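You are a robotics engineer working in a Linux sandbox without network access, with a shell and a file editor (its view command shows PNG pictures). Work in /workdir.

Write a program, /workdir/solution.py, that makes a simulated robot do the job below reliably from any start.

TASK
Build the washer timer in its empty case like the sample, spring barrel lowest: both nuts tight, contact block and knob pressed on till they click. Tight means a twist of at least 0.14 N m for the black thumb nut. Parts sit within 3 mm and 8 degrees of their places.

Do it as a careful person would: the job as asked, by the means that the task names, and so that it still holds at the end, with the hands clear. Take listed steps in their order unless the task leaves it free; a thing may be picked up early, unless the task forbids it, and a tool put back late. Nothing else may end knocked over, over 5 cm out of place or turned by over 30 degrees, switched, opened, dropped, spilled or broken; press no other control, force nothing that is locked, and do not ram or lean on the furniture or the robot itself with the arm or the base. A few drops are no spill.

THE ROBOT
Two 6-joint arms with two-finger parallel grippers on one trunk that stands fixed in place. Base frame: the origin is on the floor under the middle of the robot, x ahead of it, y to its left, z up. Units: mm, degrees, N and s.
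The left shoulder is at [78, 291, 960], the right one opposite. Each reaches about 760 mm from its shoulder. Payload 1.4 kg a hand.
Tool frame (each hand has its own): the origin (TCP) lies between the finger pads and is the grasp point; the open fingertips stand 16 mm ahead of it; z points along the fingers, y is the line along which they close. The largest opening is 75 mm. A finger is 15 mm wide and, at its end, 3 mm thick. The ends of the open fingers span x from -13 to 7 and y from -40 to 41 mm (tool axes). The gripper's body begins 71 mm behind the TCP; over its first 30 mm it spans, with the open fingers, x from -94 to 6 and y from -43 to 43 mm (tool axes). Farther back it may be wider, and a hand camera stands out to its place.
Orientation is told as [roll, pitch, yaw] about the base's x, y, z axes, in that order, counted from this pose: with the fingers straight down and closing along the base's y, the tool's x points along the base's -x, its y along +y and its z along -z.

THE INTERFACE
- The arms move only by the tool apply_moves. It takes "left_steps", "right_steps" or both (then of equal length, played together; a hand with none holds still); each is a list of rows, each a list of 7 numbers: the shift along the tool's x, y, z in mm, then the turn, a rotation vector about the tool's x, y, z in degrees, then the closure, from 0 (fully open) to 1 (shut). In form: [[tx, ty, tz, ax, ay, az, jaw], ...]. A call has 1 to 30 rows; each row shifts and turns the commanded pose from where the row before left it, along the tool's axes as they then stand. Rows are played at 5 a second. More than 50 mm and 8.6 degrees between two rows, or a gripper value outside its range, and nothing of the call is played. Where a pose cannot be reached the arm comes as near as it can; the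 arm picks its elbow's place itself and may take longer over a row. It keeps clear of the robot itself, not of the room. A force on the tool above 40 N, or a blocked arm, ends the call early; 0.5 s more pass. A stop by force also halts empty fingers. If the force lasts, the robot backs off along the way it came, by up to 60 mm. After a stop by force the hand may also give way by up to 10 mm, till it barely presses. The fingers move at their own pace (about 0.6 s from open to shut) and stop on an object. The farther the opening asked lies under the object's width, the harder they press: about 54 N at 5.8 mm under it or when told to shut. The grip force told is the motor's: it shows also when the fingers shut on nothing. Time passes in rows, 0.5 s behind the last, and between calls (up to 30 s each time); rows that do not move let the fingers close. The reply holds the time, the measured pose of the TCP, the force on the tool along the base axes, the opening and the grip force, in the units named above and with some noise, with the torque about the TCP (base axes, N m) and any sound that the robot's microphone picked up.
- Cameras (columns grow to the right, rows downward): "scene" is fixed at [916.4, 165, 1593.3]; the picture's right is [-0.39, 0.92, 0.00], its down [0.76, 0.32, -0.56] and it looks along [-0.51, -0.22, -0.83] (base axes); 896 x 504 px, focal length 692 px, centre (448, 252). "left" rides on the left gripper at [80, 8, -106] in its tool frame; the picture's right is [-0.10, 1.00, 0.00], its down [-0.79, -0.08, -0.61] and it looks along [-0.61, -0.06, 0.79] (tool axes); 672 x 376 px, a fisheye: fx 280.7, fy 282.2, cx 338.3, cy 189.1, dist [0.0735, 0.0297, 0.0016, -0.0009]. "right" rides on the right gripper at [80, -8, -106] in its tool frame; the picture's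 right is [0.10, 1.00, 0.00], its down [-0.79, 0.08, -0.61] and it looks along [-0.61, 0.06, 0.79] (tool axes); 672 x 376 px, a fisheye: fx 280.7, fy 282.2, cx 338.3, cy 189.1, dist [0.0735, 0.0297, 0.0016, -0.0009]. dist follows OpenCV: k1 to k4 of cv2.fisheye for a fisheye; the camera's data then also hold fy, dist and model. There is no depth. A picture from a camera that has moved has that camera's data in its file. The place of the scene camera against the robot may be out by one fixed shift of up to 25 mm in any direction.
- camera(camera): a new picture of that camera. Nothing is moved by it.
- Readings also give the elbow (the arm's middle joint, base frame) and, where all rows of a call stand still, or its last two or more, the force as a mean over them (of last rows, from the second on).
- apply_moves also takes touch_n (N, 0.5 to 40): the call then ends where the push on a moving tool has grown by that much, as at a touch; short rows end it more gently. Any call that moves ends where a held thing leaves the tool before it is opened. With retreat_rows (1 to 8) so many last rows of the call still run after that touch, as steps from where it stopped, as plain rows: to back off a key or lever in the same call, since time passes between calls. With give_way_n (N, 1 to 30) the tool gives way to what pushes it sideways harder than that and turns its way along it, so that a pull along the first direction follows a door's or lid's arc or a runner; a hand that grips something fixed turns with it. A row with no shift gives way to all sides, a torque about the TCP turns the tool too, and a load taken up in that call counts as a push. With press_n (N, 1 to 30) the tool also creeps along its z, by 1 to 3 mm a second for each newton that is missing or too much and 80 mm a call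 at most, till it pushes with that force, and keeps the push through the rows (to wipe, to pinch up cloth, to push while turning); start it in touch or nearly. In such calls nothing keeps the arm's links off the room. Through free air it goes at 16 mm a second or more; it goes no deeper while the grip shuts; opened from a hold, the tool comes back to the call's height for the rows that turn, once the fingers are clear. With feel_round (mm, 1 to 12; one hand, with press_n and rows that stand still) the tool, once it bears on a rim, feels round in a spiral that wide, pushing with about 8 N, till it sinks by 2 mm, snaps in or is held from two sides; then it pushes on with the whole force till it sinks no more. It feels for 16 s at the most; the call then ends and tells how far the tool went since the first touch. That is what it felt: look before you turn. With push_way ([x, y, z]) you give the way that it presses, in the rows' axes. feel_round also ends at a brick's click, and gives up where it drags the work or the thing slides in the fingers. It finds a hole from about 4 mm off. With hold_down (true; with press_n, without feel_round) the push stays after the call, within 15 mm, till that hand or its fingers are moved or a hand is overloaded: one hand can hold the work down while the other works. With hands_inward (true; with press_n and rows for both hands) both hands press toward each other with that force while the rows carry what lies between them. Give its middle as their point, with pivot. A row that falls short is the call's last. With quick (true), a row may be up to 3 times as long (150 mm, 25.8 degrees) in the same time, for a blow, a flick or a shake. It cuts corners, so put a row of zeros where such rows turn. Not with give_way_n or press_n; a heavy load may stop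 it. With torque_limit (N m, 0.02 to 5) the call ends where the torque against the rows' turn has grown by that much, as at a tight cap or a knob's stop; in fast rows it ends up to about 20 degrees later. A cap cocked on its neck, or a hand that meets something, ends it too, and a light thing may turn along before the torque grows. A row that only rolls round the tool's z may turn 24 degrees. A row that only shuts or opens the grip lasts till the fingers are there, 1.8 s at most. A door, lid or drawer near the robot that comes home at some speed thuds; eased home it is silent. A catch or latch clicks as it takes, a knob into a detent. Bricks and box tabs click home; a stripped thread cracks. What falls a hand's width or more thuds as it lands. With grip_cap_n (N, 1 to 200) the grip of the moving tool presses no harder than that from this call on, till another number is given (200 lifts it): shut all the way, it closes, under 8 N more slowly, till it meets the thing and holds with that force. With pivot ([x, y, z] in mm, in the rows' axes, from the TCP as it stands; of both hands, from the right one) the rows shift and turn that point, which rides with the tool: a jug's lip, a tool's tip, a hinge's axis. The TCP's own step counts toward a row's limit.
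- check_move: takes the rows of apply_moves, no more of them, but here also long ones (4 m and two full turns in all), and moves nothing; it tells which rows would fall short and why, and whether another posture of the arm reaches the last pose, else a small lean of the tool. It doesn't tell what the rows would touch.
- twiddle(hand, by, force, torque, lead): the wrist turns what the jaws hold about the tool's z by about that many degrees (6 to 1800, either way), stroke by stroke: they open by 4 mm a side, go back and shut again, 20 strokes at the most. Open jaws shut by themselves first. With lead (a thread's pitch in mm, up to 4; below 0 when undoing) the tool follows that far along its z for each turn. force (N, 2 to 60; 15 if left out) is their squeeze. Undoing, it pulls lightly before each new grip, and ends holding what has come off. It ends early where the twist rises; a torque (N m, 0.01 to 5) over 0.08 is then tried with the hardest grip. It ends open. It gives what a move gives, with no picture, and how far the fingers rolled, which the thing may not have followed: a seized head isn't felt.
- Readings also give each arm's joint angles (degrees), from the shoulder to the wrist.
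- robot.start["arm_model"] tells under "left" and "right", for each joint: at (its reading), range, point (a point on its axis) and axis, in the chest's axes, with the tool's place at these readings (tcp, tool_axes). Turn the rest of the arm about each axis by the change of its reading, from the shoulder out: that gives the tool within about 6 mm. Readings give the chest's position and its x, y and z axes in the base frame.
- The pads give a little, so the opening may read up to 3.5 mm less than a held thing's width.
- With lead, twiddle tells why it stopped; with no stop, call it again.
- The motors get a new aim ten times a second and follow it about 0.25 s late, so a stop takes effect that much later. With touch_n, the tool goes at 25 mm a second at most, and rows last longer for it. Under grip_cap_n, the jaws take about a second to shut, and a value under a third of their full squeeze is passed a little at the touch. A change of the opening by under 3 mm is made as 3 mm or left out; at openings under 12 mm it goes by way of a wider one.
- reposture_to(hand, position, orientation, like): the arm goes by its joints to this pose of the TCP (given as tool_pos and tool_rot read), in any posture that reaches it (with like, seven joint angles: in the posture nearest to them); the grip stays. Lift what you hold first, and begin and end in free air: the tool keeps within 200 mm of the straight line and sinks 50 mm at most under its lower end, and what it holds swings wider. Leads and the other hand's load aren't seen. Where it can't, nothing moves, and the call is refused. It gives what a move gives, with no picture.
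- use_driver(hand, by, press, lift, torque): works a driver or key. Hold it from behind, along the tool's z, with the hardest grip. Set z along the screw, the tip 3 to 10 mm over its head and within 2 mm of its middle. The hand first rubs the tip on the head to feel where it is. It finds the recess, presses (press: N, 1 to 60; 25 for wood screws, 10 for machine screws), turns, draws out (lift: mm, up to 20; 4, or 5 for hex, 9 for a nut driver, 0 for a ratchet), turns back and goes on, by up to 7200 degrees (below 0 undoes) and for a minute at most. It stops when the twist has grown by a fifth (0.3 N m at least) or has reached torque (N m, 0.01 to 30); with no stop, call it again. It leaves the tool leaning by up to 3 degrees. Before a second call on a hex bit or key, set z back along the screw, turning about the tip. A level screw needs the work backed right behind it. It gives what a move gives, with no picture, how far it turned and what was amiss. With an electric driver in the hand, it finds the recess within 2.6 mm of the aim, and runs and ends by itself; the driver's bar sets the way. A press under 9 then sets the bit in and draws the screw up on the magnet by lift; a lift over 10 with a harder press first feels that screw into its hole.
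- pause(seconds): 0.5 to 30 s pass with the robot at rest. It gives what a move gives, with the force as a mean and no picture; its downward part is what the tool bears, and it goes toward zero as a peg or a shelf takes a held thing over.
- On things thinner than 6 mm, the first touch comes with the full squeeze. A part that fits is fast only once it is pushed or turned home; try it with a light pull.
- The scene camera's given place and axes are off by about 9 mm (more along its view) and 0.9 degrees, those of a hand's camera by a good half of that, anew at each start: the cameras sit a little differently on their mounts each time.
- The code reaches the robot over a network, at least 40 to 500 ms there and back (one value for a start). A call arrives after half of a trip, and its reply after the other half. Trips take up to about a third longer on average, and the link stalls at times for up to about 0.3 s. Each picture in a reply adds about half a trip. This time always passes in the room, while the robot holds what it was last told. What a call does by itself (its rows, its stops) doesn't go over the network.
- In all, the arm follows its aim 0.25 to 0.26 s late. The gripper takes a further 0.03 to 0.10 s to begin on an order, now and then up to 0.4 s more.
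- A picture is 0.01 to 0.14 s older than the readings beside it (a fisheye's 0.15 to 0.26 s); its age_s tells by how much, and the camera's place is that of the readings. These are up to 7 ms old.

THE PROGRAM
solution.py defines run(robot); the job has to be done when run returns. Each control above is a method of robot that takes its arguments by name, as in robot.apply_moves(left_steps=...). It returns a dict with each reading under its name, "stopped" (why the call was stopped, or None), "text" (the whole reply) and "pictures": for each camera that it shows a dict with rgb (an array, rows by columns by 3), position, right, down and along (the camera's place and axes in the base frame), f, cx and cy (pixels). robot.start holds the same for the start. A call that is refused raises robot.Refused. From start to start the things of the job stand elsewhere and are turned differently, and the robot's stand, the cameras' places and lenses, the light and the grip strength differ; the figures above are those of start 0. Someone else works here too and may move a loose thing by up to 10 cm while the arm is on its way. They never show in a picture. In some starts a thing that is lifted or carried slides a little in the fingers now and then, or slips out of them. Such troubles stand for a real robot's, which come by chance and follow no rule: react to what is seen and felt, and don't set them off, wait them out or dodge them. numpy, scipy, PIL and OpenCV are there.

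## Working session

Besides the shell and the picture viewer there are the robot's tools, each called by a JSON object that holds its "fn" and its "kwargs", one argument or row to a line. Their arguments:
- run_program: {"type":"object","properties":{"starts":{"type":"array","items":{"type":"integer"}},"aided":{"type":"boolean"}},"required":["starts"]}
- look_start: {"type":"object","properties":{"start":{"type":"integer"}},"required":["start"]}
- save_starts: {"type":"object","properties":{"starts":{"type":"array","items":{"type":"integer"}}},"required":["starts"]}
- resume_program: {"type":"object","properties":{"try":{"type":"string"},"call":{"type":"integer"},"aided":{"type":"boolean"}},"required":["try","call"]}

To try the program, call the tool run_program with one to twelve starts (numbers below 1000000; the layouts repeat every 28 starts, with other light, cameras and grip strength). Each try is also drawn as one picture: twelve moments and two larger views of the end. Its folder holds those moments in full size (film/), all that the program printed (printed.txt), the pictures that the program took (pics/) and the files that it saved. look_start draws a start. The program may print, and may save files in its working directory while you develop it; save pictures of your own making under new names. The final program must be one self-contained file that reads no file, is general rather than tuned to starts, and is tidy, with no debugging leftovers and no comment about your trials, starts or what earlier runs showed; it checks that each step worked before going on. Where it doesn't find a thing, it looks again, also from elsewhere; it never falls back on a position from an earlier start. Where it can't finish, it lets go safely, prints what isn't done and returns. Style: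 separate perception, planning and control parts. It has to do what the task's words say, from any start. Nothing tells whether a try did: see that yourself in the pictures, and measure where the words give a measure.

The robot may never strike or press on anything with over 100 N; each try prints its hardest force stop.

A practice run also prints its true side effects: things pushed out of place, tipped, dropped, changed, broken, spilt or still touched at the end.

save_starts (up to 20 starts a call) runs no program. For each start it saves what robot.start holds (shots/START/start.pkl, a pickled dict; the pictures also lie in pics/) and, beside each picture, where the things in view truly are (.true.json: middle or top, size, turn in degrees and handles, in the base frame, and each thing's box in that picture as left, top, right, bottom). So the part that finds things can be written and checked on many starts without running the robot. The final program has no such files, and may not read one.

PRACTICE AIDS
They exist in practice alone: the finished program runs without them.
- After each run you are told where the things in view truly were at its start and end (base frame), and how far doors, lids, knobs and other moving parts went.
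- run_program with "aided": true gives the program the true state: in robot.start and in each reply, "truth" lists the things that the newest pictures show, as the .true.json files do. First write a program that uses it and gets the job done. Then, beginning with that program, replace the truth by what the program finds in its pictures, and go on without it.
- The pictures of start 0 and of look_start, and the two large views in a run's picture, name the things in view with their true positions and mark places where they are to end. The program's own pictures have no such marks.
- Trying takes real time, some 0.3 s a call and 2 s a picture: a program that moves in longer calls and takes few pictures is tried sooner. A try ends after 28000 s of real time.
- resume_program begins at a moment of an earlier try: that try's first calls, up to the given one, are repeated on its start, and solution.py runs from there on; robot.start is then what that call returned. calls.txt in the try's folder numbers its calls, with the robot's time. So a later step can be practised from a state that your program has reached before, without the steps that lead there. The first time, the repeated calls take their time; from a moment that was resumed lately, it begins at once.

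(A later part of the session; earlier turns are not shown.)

View /workdir/v/a.png

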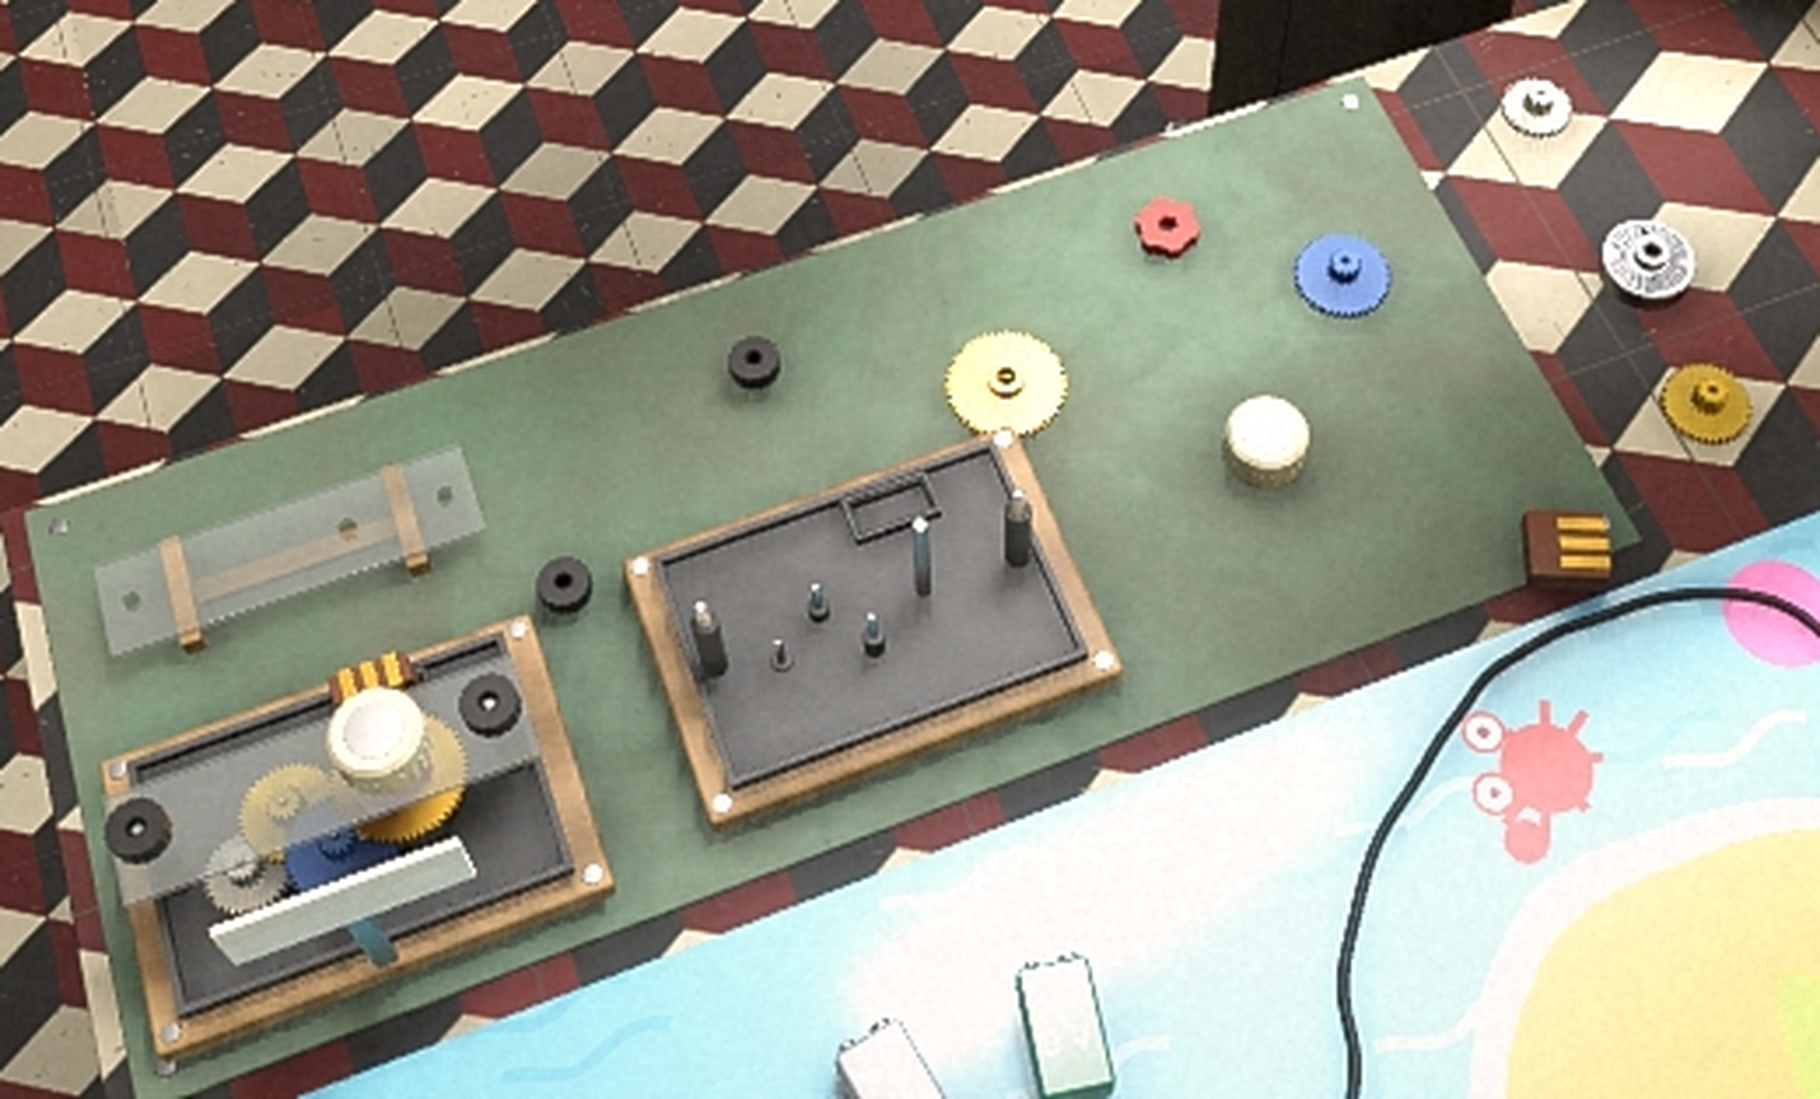

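View /workdir/v/m0.png

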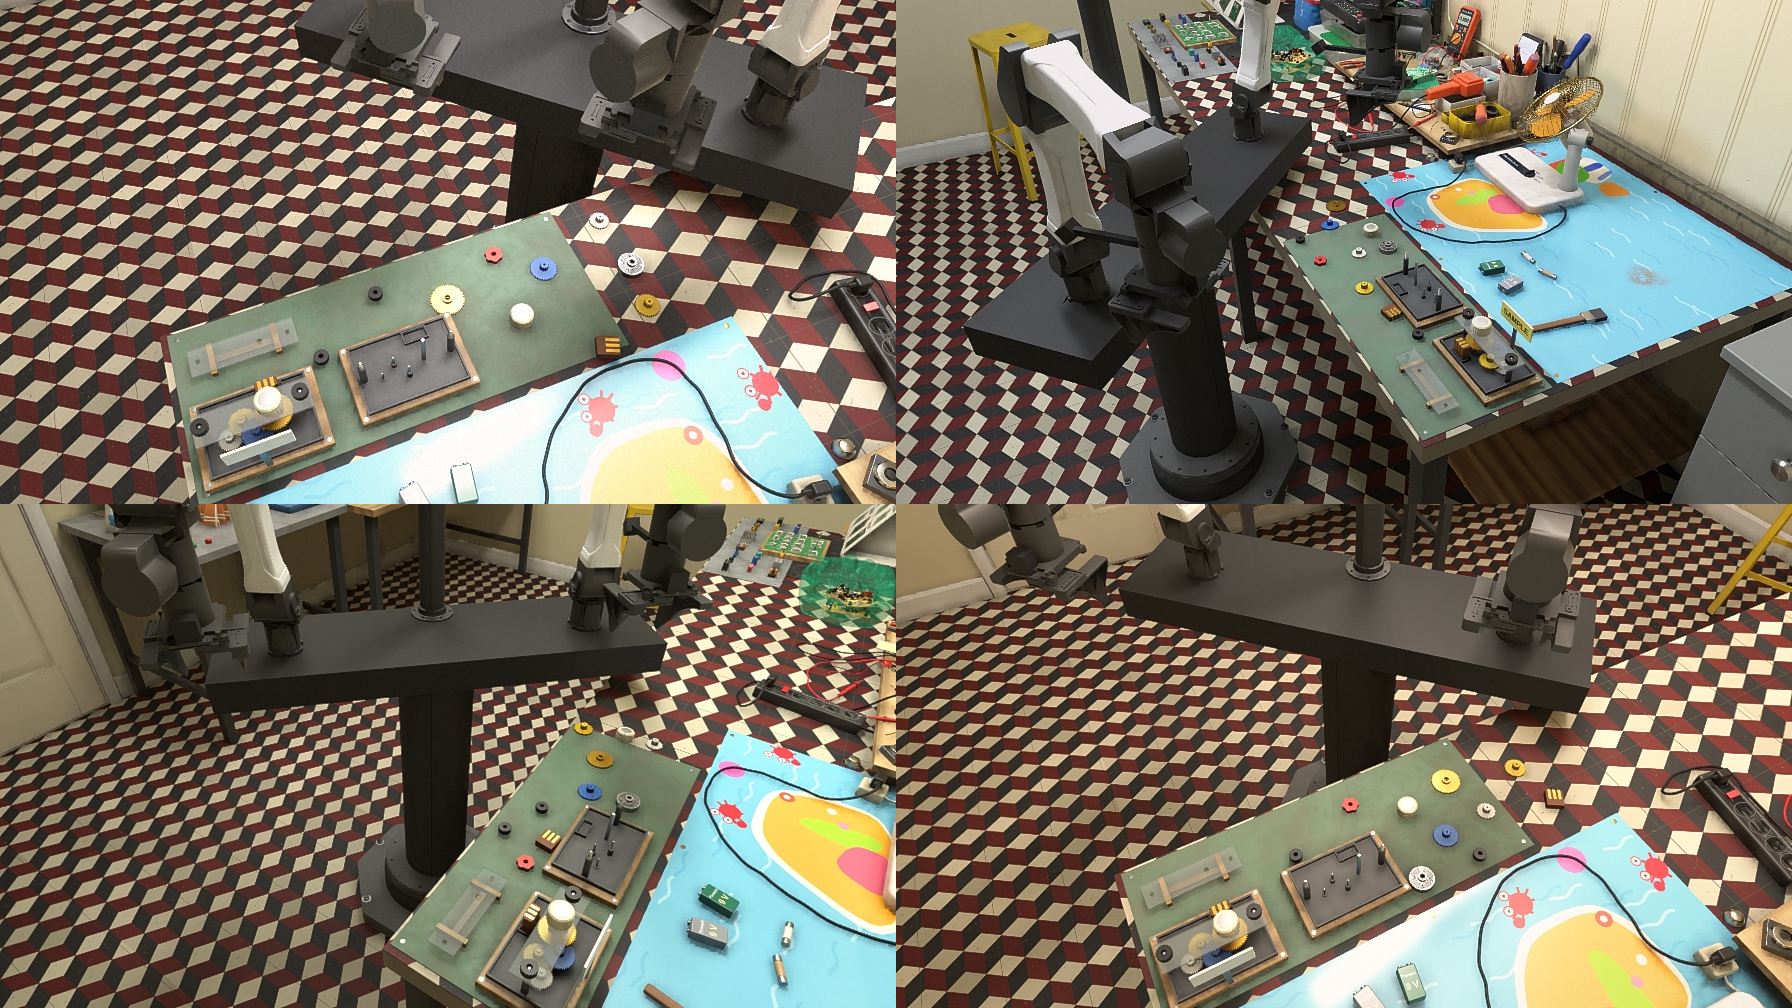

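View /workdir/v/m8.png

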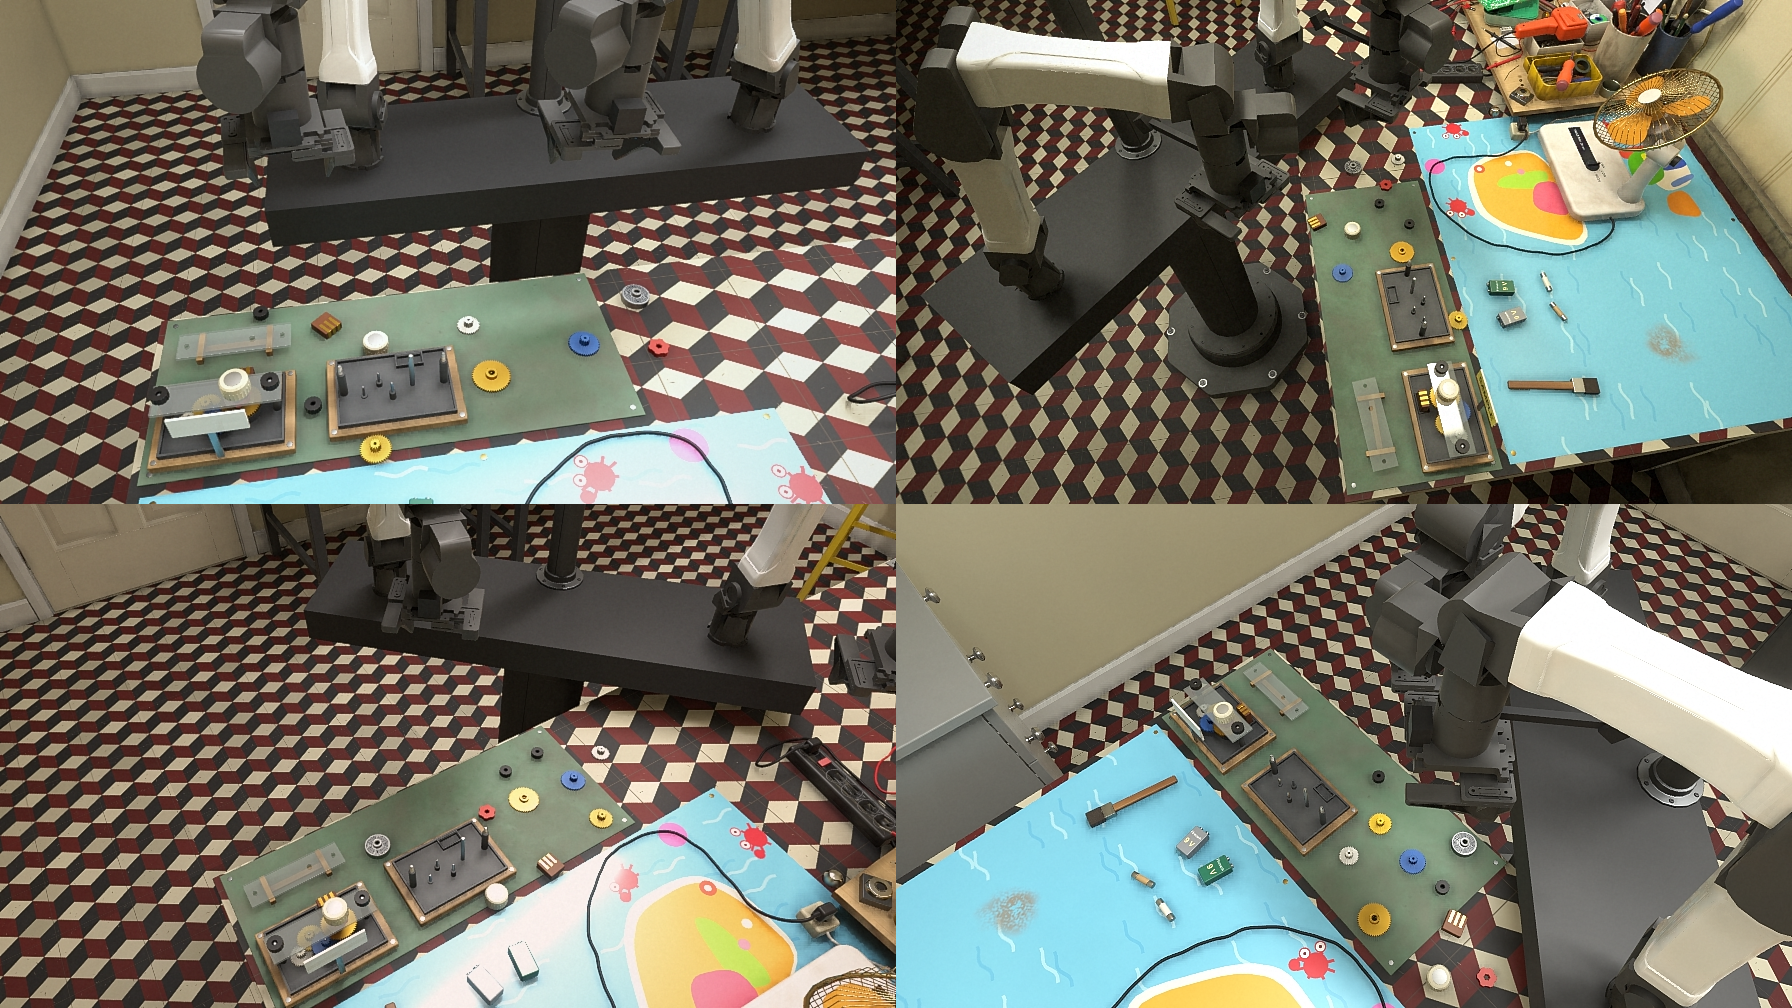

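```bash
cd /workdir; python3 - <<'E'
import json,pickle,numpy as np
np.set_printoptions(suppress=True,precision=2,linewidth=200)
for s in range(28):
    st=pickle.load(open(f'shots/{s}/start.pkl','rb'))
    p=st['pictures']['scene']
    t={}
    for c in ['scene','left','right']:
        for th in json.load(open(f'/workdir/shots/{s}/pics/000_{c}.true.json'))['things']:
            t[(th['name'],tuple(th['centre']))]=th
    pl=[th for th in t.values() if 'plate' in th['name']][0]
    cb=[th for th in t.values() if 'contact' in th['name']][0]
    print(s,p['position'],p['along'],p['f'],p['rgb'].shape,'plate',pl['centre'],pl['yaw'],'cb',cb['yaw'],cb['tilt'],cb['size'],cb['foot_top_z'], st['left_tool_pos'],st['right_tool_pos'],st['chest position'], set(th.get('tilt') for th in t.values()))
print(set(n for n,c in t))
E
```

```text
0 [ 916.4  165.  1593.3] [-0.51 -0.22 -0.83] 692.4 (504, 896, 3) plate [651.0, -247.0, 750.0] -45.0 cb -159.0 90 [28.0, 12.0, 30.0] [738.0, 750.0] [294.3, 153.0, 980.5] [297.2, -148.4, 980.5] [0.2, -0.1, 960.0] {0, 90, None}
1 [  778.2 -1001.8  1589. ] [-0.28  0.76 -0.59] 692.4 (504, 896, 3) plate [616.0, -211.0, 750.0] -45.0 cb 54.0 90 [28.0, 12.0, 30.0] [738.0, 750.0] [348.1, 252.3, 980.0] [280.8, -430.1, 976.4] [-0.1, 0.0, 960.1] {0, 90, None, 6}
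2 [1035.  -195.5 1375.8] [-0.75  0.16 -0.64] 558.0 (504, 896, 3) plate [616.0, -70.0, 750.0] -45.0 cb -142.0 90 [28.0, 12.0, 30.0] [738.0, 750.0] [291.8, 269.8, 980.0] [306.4, -375.6, 978.2] [0.1, -0.0, 960.0] {0, 8, 90, None}
3 [ 915.7  257.6 1525.1] [-0.59 -0.18 -0.79] 575.2 (504, 896, 3) plate [615.0, -72.0, 750.0] -44.0 cb -77.0 90 [28.0, 12.0, 30.0] [735.0, 747.0] [269.9, 286.4, 1025.1] [310.7, -364.5, 976.2] [0.0, -0.2, 959.9] {0, 90, None}
4 [ 807.3  307.4 1600.6] [-0.43 -0.31 -0.85] 692.4 (504, 896, 3) plate [651.0, -105.0, 750.0] -45.0 cb 105.0 90 [28.0, 12.0, 30.0] [738.0, 750.0] [330.4, 214.4, 980.0] [285.2, -421.4, 976.2] [-0.1, -0.0, 959.9] {0, 10, None, 90}
5 [1101.5  175.6 1408.1] [-0.73 -0.17 -0.66] 593.9 (504, 896, 3) plate [687.0, -141.0, 750.0] -45.0 cb -91.0 90 [28.0, 12.0, 30.0] [738.0, 750.0] [345.7, 315.1, 981.0] [297.0, -399.7, 978.9] [0.0, -0.1, 960.0] {0, 90, None}
6 [1060.4 -159.2 1442.2] [-0.67  0.16 -0.72] 579.2 (504, 896, 3) plate [651.0, -176.0, 750.0] -45.0 cb 102.0 90 [28.0, 12.0, 30.0] [738.0, 750.0] [325.7, 222.6, 980.3] [255.8, -88.0, 1026.5] [0.1, -0.2, 959.8] {0, 90, None}
7 [ 984.  -153.5 1431.2] [-0.68  0.16 -0.72] 558.8 (504, 896, 3) plate [581.0, -176.0, 750.0] -45.0 cb 63.0 90 [28.0, 12.0, 30.0] [738.0, 750.0] [298.5, 143.3, 982.3] [265.1, -73.0, 981.7] [0.1, 0.3, 960.0] {0, 90, None, 7}
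8 [ 905.5 -312.8 1446.4] [-0.73  0.11 -0.68] 692.4 (504, 896, 3) plate [286.0, -485.0, 750.0] -90.0 cb 131.0 90 [28.0, 12.0, 30.0] [738.0, 750.0] [267.5, -38.4, 983.2] [243.9, -374.6, 978.5] [-0.0, -0.1, 960.0] {0, 1, 90, None}
9 [ 702.2 -323.6 1591.2] [-0.32  0.42 -0.85] 502.6 (504, 896, 3) plate [613.0, -141.0, 750.0] -41.0 cb -24.0 90 [28.0, 12.0, 30.0] [738.0, 750.0] [323.7, 226.8, 980.2] [264.9, -58.4, 980.4] [-0.1, -0.0, 959.9] {0, 90, None}
10 [1013.8   45.7 1566.8] [-0.63 -0.16 -0.76] 641.0 (504, 896, 3) plate [616.0, -282.0, 750.0] -45.0 cb -36.0 90 [28.0, 12.0, 30.0] [738.0, 750.0] [274.5, 437.8, 976.4] [299.3, -144.1, 980.5] [-0.1, 0.2, 959.9] {0, 90, None}
11 [ 385.9  434.4 1571.7] [ 0.03 -0.52 -0.85] 579.8 (504, 896, 3) plate [545.0, -211.0, 750.0] -45.0 cb -23.0 88 [28.0, 12.0, 30.0] [735.0, 751.0] [246.9, 111.6, 1024.0] [265.4, -60.9, 979.8] [0.0, -0.1, 959.9] {0, None, 88}
12 [1040.7 -250.4 1494.8] [-0.67  0.19 -0.72] 545.3 (504, 896, 3) plate [616.0, -282.0, 750.0] -45.0 cb 130.0 90 [28.0, 12.0, 30.0] [738.0, 750.0] [284.2, 423.0, 978.5] [316.4, -234.8, 980.3] [0.2, -0.1, 960.0] {0, None, 4, 17, 90}
13 [ 792.9  213.3 1633.5] [-0.44 -0.21 -0.87] 636.7 (504, 896, 3) plate [616.0, -141.0, 750.0] -45.0 cb -67.0 90 [28.0, 12.0, 30.0] [738.0, 750.0] [297.4, 262.4, 1024.9] [299.4, -394.3, 979.1] [0.2, 0.1, 959.8] {0, 8, 90, None}
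14 [ 132.3  584.8 1421.4] [ 0.34 -0.62 -0.71] 543.5 (504, 896, 3) plate [651.0, -105.0, 750.0] -45.0 cb -73.0 90 [28.0, 12.0, 30.0] [738.0, 750.0] [274.3, 189.9, 1025.3] [264.9, -52.7, 981.5] [0.0, -0.1, 960.1] {0, 90, 6}
15 [ 574.7  612.3 1553.9] [-0.24 -0.63 -0.74] 610.2 (504, 896, 3) plate [386.0, -285.0, 750.0] -90.0 cb -125.0 90 [28.0, 12.0, 30.0] [738.0, 750.0] [256.5, 468.5, 978.6] [261.6, -74.4, 980.2] [0.1, -0.0, 960.1] {0, 90}
16 [ 486.6  483.2 1546.3] [-0.08 -0.57 -0.82] 622.2 (504, 896, 3) plate [545.0, -211.0, 750.0] -45.0 cb -28.0 90 [28.0, 12.0, 30.0] [735.0, 747.0] [258.2, 91.9, 1018.3] [296.6, -148.8, 980.5] [0.1, 0.1, 960.1] {0, 90, None}
17 [ 956.6 -200.2 1497.3] [-0.65  0.23 -0.73] 692.4 (504, 896, 3) plate [386.0, -285.0, 750.0] -90.0 cb -121.0 90 [28.0, 12.0, 30.0] [738.0, 750.0] [261.9, 464.8, 976.7] [308.0, -121.3, 979.8] [-0.0, -0.0, 960.0] {0, 90, None}
18 [ 843.6 -461.9 1438.4] [-0.55  0.45 -0.7 ] 565.6 (504, 896, 3) plate [545.0, -211.0, 750.0] -45.0 cb 157.0 90 [28.0, 12.0, 30.0] [738.0, 750.0] [294.7, 153.6, 980.8] [269.7, -448.0, 976.1] [-0.1, 0.1, 959.9] {0, None, 6, 22, 90}
19 [ 553.6  578.3 1587.6] [-0.18 -0.58 -0.79] 671.7 (504, 896, 3) plate [386.0, -285.0, 750.0] -90.0 cb 5.0 90 [28.0, 12.0, 30.0] [738.0, 750.0] [254.4, 469.4, 976.9] [304.9, -127.8, 980.1] [-0.0, -0.0, 960.2] {0, 90}
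20 [ 789.5  122.1 1658.1] [-0.41 -0.22 -0.89] 692.4 (504, 896, 3) plate [651.0, -317.0, 750.0] -45.0 cb -142.0 90 [28.0, 12.0, 30.0] [738.0, 750.0] [262.8, 76.1, 981.5] [252.5, -473.8, 978.2] [0.1, -0.1, 960.0] {0, 90, None}
21 [ 745.1 -352.3 1683.1] [-0.53  0.03 -0.85] 692.4 (504, 896, 3) plate [236.0, -585.0, 750.0] -90.0 cb -128.0 90 [28.0, 12.0, 30.0] [738.0, 750.0] [306.0, 301.0, 975.6] [263.9, -293.9, 979.3] [-0.1, 0.1, 959.9] {0, 90, None}
22 [ 927.5  236.2 1485.7] [-0.62 -0.24 -0.75] 593.9 (504, 896, 3) plate [616.0, -140.0, 750.0] -45.0 cb -66.0 90 [28.0, 12.0, 30.0] [738.0, 750.0] [286.2, 274.6, 1012.0] [302.7, -388.0, 977.5] [-0.0, -0.0, 959.9] {0, 90, None}
23 [ 739.4 -528.4 1476.5] [-0.57  0.35 -0.75] 564.4 (504, 896, 3) plate [286.0, -485.0, 750.0] -90.0 cb 179.0 100 [28.0, 12.0, 30.0] [735.0, 752.0] [269.3, -22.0, 982.7] [251.8, -301.7, 979.5] [0.1, -0.1, 959.7] {0, None, 100}
24 [ 892.5 -451.7 1380.2] [-0.73  0.3  -0.62] 692.0 (504, 896, 3) plate [286.0, -485.0, 750.0] -90.0 cb 146.0 90 [28.0, 12.0, 30.0] [738.0, 750.0] [270.1, -8.7, 981.9] [281.6, -277.7, 979.6] [0.1, 0.0, 960.0] {0, 90, None, 22}
25 [1031.7 -242.7 1334.6] [-0.77  0.18 -0.61] 603.3 (504, 896, 3) plate [581.0, -176.0, 750.0] -45.0 cb 110.0 90 [28.0, 12.0, 30.0] [735.0, 747.0] [282.5, 178.0, 1024.2] [283.4, -425.9, 975.2] [-0.1, -0.0, 960.1] {0, 90, None}
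26 [ 774.7 -408.1 1553.1] [-0.64  0.11 -0.76] 692.4 (504, 896, 3) plate [238.0, -585.0, 750.0] -89.0 cb 91.0 90 [28.0, 12.0, 30.0] [738.0, 750.0] [268.8, -24.5, 982.9] [311.6, -332.9, 1002.2] [-0.2, -0.1, 960.2] {0, 90, None, 22}
27 [ 882.6 -283.8 1559.2] [-0.51  0.24 -0.82] 530.7 (504, 896, 3) plate [616.0, -211.0, 750.0] -45.0 cb 53.0 90 [28.0, 12.0, 30.0] [738.0, 750.0] [295.8, 158.6, 980.2] [273.3, -442.6, 977.2] [-0.0, -0.2, 960.0] {0, 90, None}
{'timer top plate', 'power strip switch', 'contact block', 'spring barrel', 'switch cam', 'yellow gear', 'fan cord', 'black thumb nut', 'timer knob', 'soldering gun plug', 'white gear', 'block battery', 'blue gear', 'brass gear'}
```

```bash
cd /workdir; cat > dev/base.py <<'E'
import numpy as np, cv2, time
from scipy.spatial.transform import Rotation as Rot
np.set_printoptions(suppress=True,precision=2,linewidth=200)
R0=np.diag([-1.,1,-1])
def rpy2R(r): return Rot.from_euler('xyz',r,degrees=True).as_matrix()@R0
def R2rpy(R): return Rot.from_matrix(R@R0).as_euler('xyz',degrees=True)
def pose(r,h): return np.array(r[h+'_tool_pos'],float), rpy2R(r[h+'_tool_rot'])
def ray(p,uv):
    uv=np.atleast_2d(uv).astype(float)
    x=(uv[:,0]-p['cx'])/p['f']; y=(uv[:,1]-p['cy'])/p.get('fy',p['f'])
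    if p.get('model')=='fisheye':
        td=np.hypot(x,y); t=td.copy(); k=p['dist']
        for _ in range(10):
            t2=t*t
            t-= (t*(1+t2*(k[0]+t2*(k[1]+t2*(k[2]+t2*k[3]))))-td)/(1+t2*(3*k[0]+t2*(5*k[1]+t2*(7*k[2]+9*t2*k[3]))))
        s=np.sin(t)/np.maximum(td,1e-9); d=np.c_[x*s,y*s,np.cos(t)]
    else: d=np.c_[x,y,np.ones(len(x))]
    return d@np.array([p['right'],p['down'],p['along']])
def onplane(p,uv,z):
    d=ray(p,uv); o=np.array(p['position']); return o+d*((z-o[2])/d[:,2])[:,None]
def rows_between(p0,Ra,p1,Rb,jaw,step=30,ang=7):
    rv=Rot.from_matrix(Ra.T@Rb).as_rotvec()
    n=int(max(1,np.ceil(np.linalg.norm(p1-p0)/step),np.ceil(np.degrees(np.linalg.norm(rv))/ang)))
    rows=[];R=Ra
    for i in range(n):
        rows.append([*(R.T@(p1-p0)/n),*np.degrees(rv/n),jaw]); R=R@Rot.from_rotvec(rv/n).as_matrix()
    return [[float(v) for v in r] for r in rows]
E
python3 - <<'E'
import sys; sys.path.insert(0,'/workdir/dev')
from base import *
import pickle
st=pickle.load(open('/workdir/shots/8/start.pkl','rb'))
p=st['pictures']['scene']
print(onplane(p,[[395,392],[222,418],[329,352],[455,348],[466,418],[329,438],[324,325]],745))
E
cat > solution.py <<'E'
import sys,os,time
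sys.path.insert(0,'/workdir/dev')
print(os.getcwd(), os.cpu_count())
from base import *
def run(robot):
    print([a for a in dir(robot) if not a.startswith('_')])
    r=robot.start
    print(r.get('truth'))
    def go(p,rpy,jaw=0):
        nonlocal r
        p0,Ra=pose(r,'right')
        rows=rows_between(p0,Ra,np.array(p,float),rpy2R(rpy),jaw)+[[0,0,0,0,0,0,jaw]]*2
        t=time.time()
        r=robot.apply_moves(right_steps=rows)
        print('goal',p,rpy,'got',r['right_tool_pos'],r['right_tool_rot'],r['right_force'],r['stopped'],list(r['pictures']),'t',r['time_s'],time.time()-t)
    go([380,-265,900],[0,0,0])
    print(r['text']); print(list(r.keys()))
    for i in range(3):
        t=time.time(); r=robot.apply_moves(right_steps=[[0,0,0,0,0,0,0]]*2); print(r['right_tool_pos'],r['right_tool_rot'],r['right_force'],time.time()-t)
    t=time.time(); c=robot.camera(camera='right'); print(time.time()-t,list(c.keys()),c['text'])
    t=time.time(); c=robot.pause(seconds=0.5); print(time.time()-t,list(c.keys()),c['text'])
    t=time.time(); c=robot.check_move(right_steps=[[-600,0,0,0,0,0,0]]); print(time.time()-t,list(c.keys()),c['text'])
    go([380,-265,830],[0,0,0])
    go([330,-265,830],[0,0,0])
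    go([300,-400,860],[0,0,0])
    go([320,-485,830],[0,0,0])
    go([340,-485,800],[0,-20,0])
    go([320,-485,790],[0,-40,0])
E
```

```text
[[ 396.57 -300.7   745.  ]
 [ 402.73 -506.75  745.  ]
 [ 321.63 -378.89  745.  ]
 [ 339.62 -217.23  745.  ]
 [ 446.33 -221.14  745.  ]
 [ 449.06 -382.22  745.  ]
 [ 274.28 -384.29  745.  ]]
```

{"fn": "run_program", "kwargs": {
  "starts": [8],
  "aided": true
}}

```text
start 8: the program ran to its end; ended at 19 s after 13 calls; force stops 0; side effects: none; picture: runs/003_start8/film.png
truly, at the start (base frame, mm): spring barrel middle [285.0, 53.0, 743.0], turned -148.0 degrees; white gear middle [300.0, -183.0, 745.0], turned 106.0 degrees; yellow gear middle [465.0, -319.0, 745.0], turned -88.0 degrees; blue gear middle [354.0, -41.0, 745.0], turned 92.0 degrees; brass gear middle [386.0, -170.0, 743.0], turned 123.0 degrees; switch cam middle [375.0, 52.0, 739.0], turned 178.0 degrees; timer top plate middle [286.0, -485.0, 750.0], turned -90.0 degrees; contact block middle [273.0, -369.0, 744.0], turned 131.0 degrees; black thumb nut middle [238.0, -455.0, 744.0], turned -111.0 degrees; black thumb nut middle [398.0, -388.0, 744.0], turned -170.0 degrees; timer knob middle [318.0, -307.0, 747.0], turned -158.0 degrees; block battery middle [559.0, -340.0, 744.0], turned 100.0 degrees; block battery middle [559.0, -280.0, 744.0], turned 80.0 degrees; fan cord middle [623.0, -87.0, 742.0]; dusting brush middle [589.0, -468.0, 741.0], turned -10.0 degrees
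truly, at the end (base frame, mm): spring barrel middle [285.0, 53.0, 743.0], turned -148.0 degrees; white gear middle [300.0, -183.0, 745.0], turned 106.0 degrees; yellow gear middle [465.0, -319.0, 745.0], turned -88.0 degrees; blue gear middle [354.0, -41.0, 745.0], turned 92.0 degrees; brass gear middle [386.0, -170.0, 743.0], turned 123.0 degrees; switch cam middle [375.0, 52.0, 739.0], turned 178.0 degrees; timer top plate middle [286.0, -485.0, 750.0], turned -90.0 degrees; contact block middle [273.0, -369.0, 744.0], turned 131.0 degrees; black thumb nut middle [238.0, -455.0, 744.0], turned -111.0 degrees; black thumb nut middle [398.0, -388.0, 744.0], turned -170.0 degrees; timer knob middle [318.0, -307.0, 747.0], turned -158.0 degrees; block battery middle [559.0, -340.0, 744.0], turned 100.0 degrees; dusting brush middle [589.0, -468.0, 741.0], turned -10.0 degrees; block battery middle [559.0, -280.0, 744.0], turned 80.0 degrees; cartridge fuse middle [648.0, -280.0, 741.0], turned -90.0 degrees; fan cord middle [623.0, -87.0, 742.0]
 -264.7, 899.9] [0.8, 1.1, 0.2] [-2.4, 0.2, -0.5] 0.8227519989013672
[370.1, -264.6, 899.9] [0.8, 1.1, 0.2] [-1.7, -0.9, 0.0] 0.800546407699585
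[370.2, -264.6, 900.0] [0.8, 1.1, 0.2] [-2.6, -1.2, -0.2] 1.0323982238769531
1.5077235698699951 ['stopped', 'text', 'taken', 'truth', 'pictures'] taken
1.0547749996185303 ['stopped', 'text', 'time_s', 'left_tool_pos', 'left_tool_rot', 'left_force', 'left_mean force', 'left_wrist_torque', 'left_width', 'left_grasp_force', 'left_joint angles', 'left_elbow', 'right_tool_pos', 'right_tool_rot', 'right_force', 'right_mean force', 'right_wrist_torque', 'right_width', 'right_grasp_force', 'right_joint angles', 'right_elbow', 'chest position', 'chest axes', 'truth', 'pictures'] time_s: 7.6
left_tool_pos: [267.3, -38.5, 983.2]
left_tool_rot: [-0.9, 0.2, -1.3]
left_force: [-0.5, 0.1, -0.5]
left_mean force: [-0.24, -0.17, -0.12]
left_wrist_torque: [0.01, -0.03, -0.02]
left_width: 75.0
left_grasp_force: 0.1
left_joint angles: [53.2, 35.3, 0.0, 57.6, 86.6, 89.3, 51.9]
left_elbow: [163.1, 162.2, 1175.9]
right_tool_pos: [370.4, -264.5, 900.1]
right_tool_rot: [0.8, 1.0, 0.2]
right_force: [-2.6, -0.3, -0.8]
right_mean force: [-2.24, -0.74, -0.44]
right_wrist_torque: [0.01, 0.02, 0.07]
right_width: 75.0
right_grasp_force: 0.1
right_joint angles: [5.4, 21.5, 0.0, 97.4, 62.0, 89.2, 5.2]
right_elbow: [176.1, -289.0, 1206.2]
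chest position: [-0.0, -0.1, 960.0]
chest axes: [[1.0, 0.0, 0.0], [0.0, 1.0, 0.0], [0.0, 0.0, 1.0]]
0.3678910732269287 ['stopped', 'text', 'right hand would fall short', 'truth', 'pictures'] right hand would fall short: row 1 (row 1: joint 4 at its end (1 is at the shoulder); short by 467.0 mm and 0.0 degrees; no clear posture reaches the last pose from here)
goal [380, -265, 830] [0, 0, 0] got [393.6, -264.4, 839.1] [0.2, -1.8, 0.1] [0.8, 0.2, 0.7] None [] t 9.5 1.7582879066467285
goal [330, -265, 830] [0, 0, 0] got [324.3, -267.6, 819.5] [-0.4, 2.1, 0.0] [2.3, 0.6, 0.2] None [] t 11.3 1.7785370349884033
goal [300, -400, 860] [0, 0, 0] got [296.6, -395.8, 854.2] [-0.5, 0.3, -0.6] [-0.4, 0.8, -0.5] None [] t 13.4 2.1982662677764893
goal [320, -485, 830] [0, 0, 0] got [320.5, -485.6, 841.3] [-0.4, -0.8, -0.1] [-2.0, 1.8, 1.3] None [] t 15.3 2.060074806213379
goal [340, -485, 800] [0, -20, 0] got [343.4, -485.3, 792.9] [0.9, -18.8, -0.2] [1.9, -0.7, -0.3] None [] t 17.1 1.8407084941864014
goal [320, -485, 790] [0, -40, 0] got [320.4, -485.4, 789.7] [0.4, -40.3, -0.5] [2.7, -1.3, -1.2] None [] t 19.1 2.283613681793213
```

```bash
cd /workdir; ls -R runs/003_start8; head -c 5000 runs/003_start8/printed.txt | cut -c1-600; cat runs/003_start8/calls.txt | cut -c1-200
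```

```text
runs/003_start8:
calls.txt
film
film.png
pics
printed.txt
solution.py

runs/003_start8/film:
00_0s.png
01_0s.png
02_6s.png
03_6s.png
04_6s.png
05_11s.png
06_11s.png
07_17s.png
08_17s.png
09_17s.png
10_19s.png
11_19s.png

runs/003_start8/pics:
000_left.json
000_left.png
000_right.json
000_right.png
000_scene.json
000_scene.png
006_right.json
006_right.png
/workdir/runs/003_start8 2
['Refused', 'start']
[{'name': 'spring barrel', 'centre': [285.0, 53.0, 743.0], 'size': [38.0, 38.0, 17.0], 'yaw': -148.0, 'tilt': 0, 'foot_top_z': [735.0, 752.0]}, {'name': 'white gear', 'centre': [300.0, -183.0, 745.0], 'size': [28.0, 28.0, 14.0], 'yaw': 106.0, 'tilt': 0, 'foot_top_z': [738.0, 752.0]}, {'name': 'yellow gear', 'centre': [465.0, -319.0, 745.0], 'size': [34.0, 34.0, 14.0], 'yaw': -88.0, 'tilt': 0, 'foot_top_z': [738.0, 752.0]}, {'name': 'blue gear', 'centre': [354.0, -41.0, 745.0], 'size': [38.0, 38.0, 14.0], 'yaw': 92.0, 'tilt': 0, 'foot_top_z': [738.0, 752.0]}, {'name': 'brass gear', 'centre': [3
goal [380, -265, 900] [0, 0, 0] got [369.7, -264.7, 899.8] [0.8, 1.1, 0.2] [-2.5, -0.8, -0.3] None [] t 2.5 2.3928444385528564
time_s: 2.5
left_tool_pos: [267.3, -38.5, 983.2]
left_tool_rot: [-0.9, 0.2, -1.3]
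left_force: [0.0, -0.5, -0.6]
left_mean force: [0.0, 0.04, 0.07]
left_wrist_torque: [0.02, 0.0, 0.0]
left_width: 75.0
left_grasp_force: 0.0
left_joint angles: [53.2, 35.3, 0.0, 57.6, 86.6, 89.3, 51.9]
left_elbow: [163.1, 162.2, 1175.9]
right_tool_pos: [369.7, -264.7, 899.8]
right_tool_rot: [0.8, 1.1, 0.2]
right_force: [-2.5, -0.8, -0.3]
right_mean force: [-2.55, -0.46, -0.71]
right_wrist_torque: [0.03, 0.03, 0.03]
right_width: 75.0
right_grasp_force: 0.1
right_joint angles: [5.3, 21.5, 0.0, 97.6, 62.0, 89.1, 5.1]
right_elbow: [176.1, -289.0, 1206.2]
right joints allow a turn about the tool's z of: [110.0, -130.0]
chest position: [-0.0, -0.1, 960.0]
chest axes: [[1.0, 0.0, 0.0], [0.0, 1.0, 0.0], [0.0, 0.0, 1.0]]
['stopped', 'text', 'time_s', 'left_tool_pos', 'left_tool_rot', 'left_force', 'left_mean force', 'left_wrist_torque', 'left_width', 'left_grasp_force', 'left_joint angles', 'left_elbow', 'right_tool_pos', 'right_tool_rot', 'right_force', 'right_mean force', 'right_wrist_torque', 'right_width', 'right_grasp_force', 'right_joint angles', 'right_elbow', "right joints allow a turn about the tool's z of", 'chest position', 'chest axes', 'truth', 'pictures']
[369.9, -264.7, 899.9] [0.8, 1.1, 0.2] [-2.4, 0.2, -0.5] 0.8227519989013672
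[370.1, -264.6, 899.9] [0.8, 1.1, 0.2] [-1.7, -0.9, 0.0] 0.800546407699585
[370.2, -264.6, 900.0] [0.8, 1.1, 0.2] [-2.6, -1.2, -0.2] 1.0323982238769531
1.5077235698699951 ['stopped', 'text', 'taken', 'truth', 'pictures'] taken
1.0547749996185303 ['stopped', 'text', 'time_s', 'left_tool_pos', 'left_tool_rot', 'left_force', 'left_mean force', 'left_wrist_torque', 'left_width', 'left_grasp_force', 'left_joint angles', 'left_elbow', 'right_tool_pos', 'right_tool_rot', 'right_force', 'right_mean force', 'right_wrist_torque', 'right_width', 'right_grasp_force', 'right_joint angles', 'right_elbow', 'chest position', 'chest axes', 'truth', 'pictures'] time_s: 7.6
left_tool_pos: [267.3, -38.5, 983.2]
left_tool_rot: [-0.9, 0.2, -1.3]
left_force: [-0.5, 0.1, -0.5]
left_mean force: [-0.24, -0.17, -0.12]
left_wrist_torque: [0.01, -0.03, -0.02]
left_width: 75.0
left_grasp_force: 0.1
left_joint angles: [53.2, 35.3, 0.0, 57.6, 86.6, 89.3, 51.9]
left_elbow: [163.1, 162.2, 1175.9]
right_tool_pos: [370.4, -264.5, 900.1]
right_tool_rot: [0.8, 1.0, 0.2]
right_force: [-2.6, -0.3, -0.8]
right_mean force: [-2.24, -0.74, -0.44]
right_wrist_torque: [0.01, 0.02, 0.07]
right_width: 75.0
right_grasp_force: 0.1
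right_joint angles: [5.4, 21.5, 0.0, 97.4, 62.0, 89.2, 5.2]
right_elbow: [176.1, -289.0, 1206.2]
chest positi
1 2.5 s apply_moves
2 3.6 s apply_moves
3 4.8 s apply_moves
4 6.0 s apply_moves
5 6.2 s camera
6 7.6 s pause
7 7.8 s check_move
8 9.5 s apply_moves
9 11.3 s apply_moves
10 13.4 s apply_moves
11 15.3 s apply_moves
12 17.1 s apply_moves
13 19.1 s apply_moves
```

```bash
cd /workdir; cat >> dev/base.py <<'E'
import pickle
class Dev:
    def __init__(s,robot):
        s.robot=robot; s.r=robot.start; s.cmd={h:pose(s.r,h) for h in ('left','right')}; s.jaw={'left':0,'right':0}; s.log=[]
        s.model=robot.start.get('arm_model')
    def play(s,h,rows,**kw):
        p,R=s.cmd[h]
        for i in range(0,len(rows),30):
            s.r=s.robot.apply_moves(**{h+'_steps':rows[i:i+30]},**kw)
        for r in rows:
            p=p+R@np.array(r[:3]); R=R@Rot.from_rotvec(r[3:6],degrees=True).as_matrix()
        s.cmd[h]=(p,R)
        s.log.append(dict(kind='move',h=h,cmd=(p,R),r={k:v for k,v in s.r.items() if k!='pictures'}))
        return s.r
    def go(s,h,p,rpy,still=1,step=30,ang=7,quiet=False,**kw):
        R=rpy2R(rpy) if np.ndim(rpy)==1 else rpy
        rows=rows_between(*s.cmd[h],np.array(p,float),R,s.jaw[h],step,ang)+[[0,0,0,0,0,0,s.jaw[h]]]*still
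        r=s.play(h,rows,**kw)
        if not quiet: print('goal',np.array(p),R2rpy(R),'got',r[h+'_tool_pos'],r[h+'_tool_rot'],r[h+'_force'],r['stopped'],'t',r['time_s'])
        return r
    def pic(s,c):
        r=s.robot.camera(camera=c); p=r['pictures'][c]
        s.log.append(dict(kind='pic',c=c,p=p,truth=r.get('truth'),r={k:v for k,v in s.r.items() if k!='pictures'}))
        return p
    def look(s,h,target,dist,el,az):
        """camera at dist from target, elevation el, looking along azimuth az"""
        R=rpy2R([0,el-52.3,az]); d=np.array([np.cos(np.radians(el))*np.cos(np.radians(az)),np.cos(np.radians(el))*np.sin(np.radians(az)),-np.sin(np.radians(el))])
        return R,np.array(target)-d*dist
    def save(s):
        pickle.dump(dict(log=s.log,start={k:v for k,v in s.robot.start.items()}),open('log.pkl','wb'))
E
cat > solution.py <<'E'
import sys,os,time
sys.path.insert(0,'/workdir/dev')
from base import *
def run(robot):
    D=Dev(robot); h='right'
    def gp(p,rpy): D.go(h,p,rpy,still=2); D.pic(h)
    gp([390,-300,900],[0,0,0])
    gp([400,-300,830],[0,0,0])
    gp([400,-300,800],[0,0,0])
    gp([470,-300,830],[0,25,0])
    gp([340,-300,790],[0,-25,0])
    D.go(h,[330,-400,860],[0,0,0])
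    gp([300,-490,800],[0,0,0])
    gp([360,-490,840],[0,0,0])
    gp([340,-490,800],[0,-30,0])
    gp([330,-490,785],[0,-45,0])
    gp([330,-450,800],[0,-30,-40])
    D.go(h,[360,-400,860],[0,0,-70])
    gp([390,-410,800],[0,-30,-85])
    D.go(h,[360,-450,880],[0,0,0])
    gp([340,-540,800],[0,-30,40])
    D.go(h,[330,-450,880],[0,0,0])
    gp([275,-369,775],[0,0,0])
    gp([275,-369,775],[0,0,50])
    D.go(h,[300,-330,830],[0,0,0])
    gp([318,-307,780],[0,0,0])
    gp([300,-183,775],[0,0,0])
    gp([386,-170,775],[0,0,0])
    D.go(h,[350,-250,900],[0,0,0])
    h='left'
    gp([354,-41,775],[0,0,0])
    gp([375,52,775],[0,0,0])
    gp([285,53,775],[0,0,0])
    D.save()
E
```

```text
(no output)
```

{"fn": "run_program", "kwargs": {
  "starts": [8],
  "aided": true
}}

```text
start 8: the program ran to its end; ended at 64 s after 46 calls; force stops 0; side effects: none; picture: runs/004_start8/film.png
truly, at the start (base frame, mm): spring barrel middle [285.0, 53.0, 743.0], turned -148.0 degrees; white gear middle [300.0, -183.0, 745.0], turned 106.0 degrees; yellow gear middle [465.0, -319.0, 745.0], turned -88.0 degrees; blue gear middle [354.0, -41.0, 745.0], turned 92.0 degrees; brass gear middle [386.0, -170.0, 743.0], turned 123.0 degrees; switch cam middle [375.0, 52.0, 739.0], turned 178.0 degrees; timer top plate middle [286.0, -485.0, 750.0], turned -90.0 degrees; contact block middle [273.0, -369.0, 744.0], turned 131.0 degrees; black thumb nut middle [238.0, -455.0, 744.0], turned -111.0 degrees; black thumb nut middle [398.0, -388.0, 744.0], turned -170.0 degrees; timer knob middle [318.0, -307.0, 747.0], turned -158.0 degrees; block battery middle [559.0, -340.0, 744.0], turned 100.0 degrees; block battery middle [559.0, -280.0, 744.0], turned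 80.0 degrees; fan cord middle [623.0, -87.0, 742.0]; dusting brush middle [589.0, -468.0, 741.0], turned -10.0 degrees
truly, at the end (base frame, mm): spring barrel middle [285.0, 53.0, 743.0], turned -148.0 degrees; white gear middle [308.0, -163.0, 745.0], turned 116.0 degrees; yellow gear middle [465.0, -319.0, 745.0], turned -88.0 degrees; blue gear middle [360.0, 22.0, 742.0], turned 116.0 degrees; brass gear middle [386.0, -170.0, 743.0], turned 123.0 degrees; switch cam middle [375.0, 52.0, 739.0], turned 178.0 degrees; timer top plate middle [276.0, -469.0, 750.0], turned -123.0 degrees; contact block middle [273.0, -369.0, 744.0], turned 131.0 degrees; black thumb nut middle [238.0, -455.0, 744.0], turned -111.0 degrees; black thumb nut middle [398.0, -388.0, 744.0], turned -170.0 degrees; timer knob middle [312.0, -245.0, 747.0], turned -159.0 degrees; block battery middle [559.0, -280.0, 744.0], turned 80.0 degrees; block battery middle [559.0, -340.0, 744.0], turned 100.0 degrees; cartridge fuse middle [648.0, -280.0, 741.0], turned -90.0 degrees; cartridge fuse middle [648.0, -341.0, 741.0], turned -70.0 degrees; soldering gun plug middle [518.0, 326.0, 773.0], turned -99.0 degrees
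truly, parts that move: power strip switch turns from -12 (shut) to 12 (open) degrees: 12 at the start, 12 to 12 on the way, 12 at the end
 -300  830] [ 0. 25.  0.] got [462.5, -298.5, 828.4] [0.6, 15.6, 0.3] [-3.6, 1.3, -0.2] None t 8.3
goal [ 340 -300  790] [  0. -25.   0.] got [325.5, -300.0, 765.6] [0.6, -29.8, 0.2] [2.4, -3.0, -1.9] None t 11.4
goal [ 330 -400  860] [0. 0. 0.] got [310.4, -396.8, 835.1] [-0.1, -7.6, -0.4] [-1.7, 0.7, -0.1] None t 13.7
goal [ 300 -490  800] [0. 0. 0.] got [278.7, -481.7, 775.5] [0.3, -4.9, -0.5] [-1.5, 1.7, 0.3] None t 15.7
goal [ 360 -490  840] [0. 0. 0.] got [340.9, -492.1, 821.2] [-0.7, -7.1, 0.3] [-2.3, 1.7, -0.2] None t 17.8
goal [ 340 -490  800] [  0. -30.   0.] got [325.0, -487.6, 772.9] [0.7, -34.6, -0.9] [1.4, -1.0, -0.2] None t 20.3
goal [ 330 -490  785] [  0. -45.   0.] got [320.5, -492.2, 764.5] [-0.6, -50.5, -0.2] [0.8, 0.3, 1.6] None t 22.4
goal [ 330 -450  800] [ -0. -30. -40.] got [311.2, -446.2, 769.5] [5.1, -33.9, -42.2] [-1.2, -0.9, -2.1] None t 25.3
goal [ 360 -400  860] [  0.   0. -70.] got [338.5, -405.0, 839.8] [5.7, -3.6, -69.9] [-1.9, 1.1, 0.4] None t 28.0
goal [ 390 -410  800] [  0. -30. -85.] got [380.8, -408.0, 789.7] [8.1, -29.3, -88.3] [0.6, 0.3, 0.0] None t 30.2
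goal [ 360 -450  880] [0. 0. 0.] got [338.0, -448.7, 860.0] [-1.2, -7.1, -0.7] [-2.4, 0.8, 0.0] None t 34.1
goal [ 340 -540  800] [  0. -30.  40.] got [326.1, -538.5, 779.0] [-5.6, -33.5, 42.5] [-0.7, 2.0, 0.2] None t 36.9
goal [ 330 -450  880] [0. 0. 0.] got [305.1, -447.6, 845.4] [1.2, -5.7, 0.8] [-0.8, -0.3, -1.9] None t 39.8
goal [ 275 -369  775] [0. 0. 0.] got [269.4, -376.3, 760.9] [1.0, -5.8, 0.4] [0.7, -0.4, 0.9] None t 41.6
goal [ 275 -369  775] [ 0.  0. 50.] got [270.3, -373.3, 756.3] [-3.4, -4.9, 48.3] [0.6, 2.2, 5.6] None t 44.7
goal [ 300 -330  830] [0. 0. 0.] got [281.8, -337.5, 806.5] [0.7, -5.6, 0.5] [-0.8, -0.4, -1.6] None t 47.6
goal [ 318 -307  780] [0. 0. 0.] got [301.9, -313.5, 767.1] [0.9, -5.4, 0.0] [-2.2, -2.1, 0.5] None t 49.1
goal [ 300 -183  775] [0. 0. 0.] got [288.2, -200.7, 759.7] [-1.8, -5.7, 0.2] [-1.8, -1.5, 1.4] None t 51.7
goal [ 386 -170  775] [0. 0. 0.] got [299.5, -197.7, 772.2] [-4.9, 9.7, -2.2] [-11.6, -1.1, 3.8] None t 53.7
goal [ 350 -250  900] [0. 0. 0.] got [336.9, -255.5, 886.3] [0.1, -7.0, -0.4] [2.0, 0.8, 0.1] None t 56.3
goal [354 -41 775] [0. 0. 0.] got [346.5, -41.1, 780.0] [0.2, 0.8, 0.4] [-1.9, 1.2, 0.5] None t 59.0
goal [375  52 775] [0. 0. 0.] got [369.1, 51.8, 766.2] [0.8, 1.8, 0.7] [1.8, -1.7, -0.6] None t 61.3
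goal [285  53 775] [0. 0. 0.] got [282.4, 56.7, 769.0] [0.9, 1.6, -0.8] [2.0, -1.7, -0.4] None t 63.6
```

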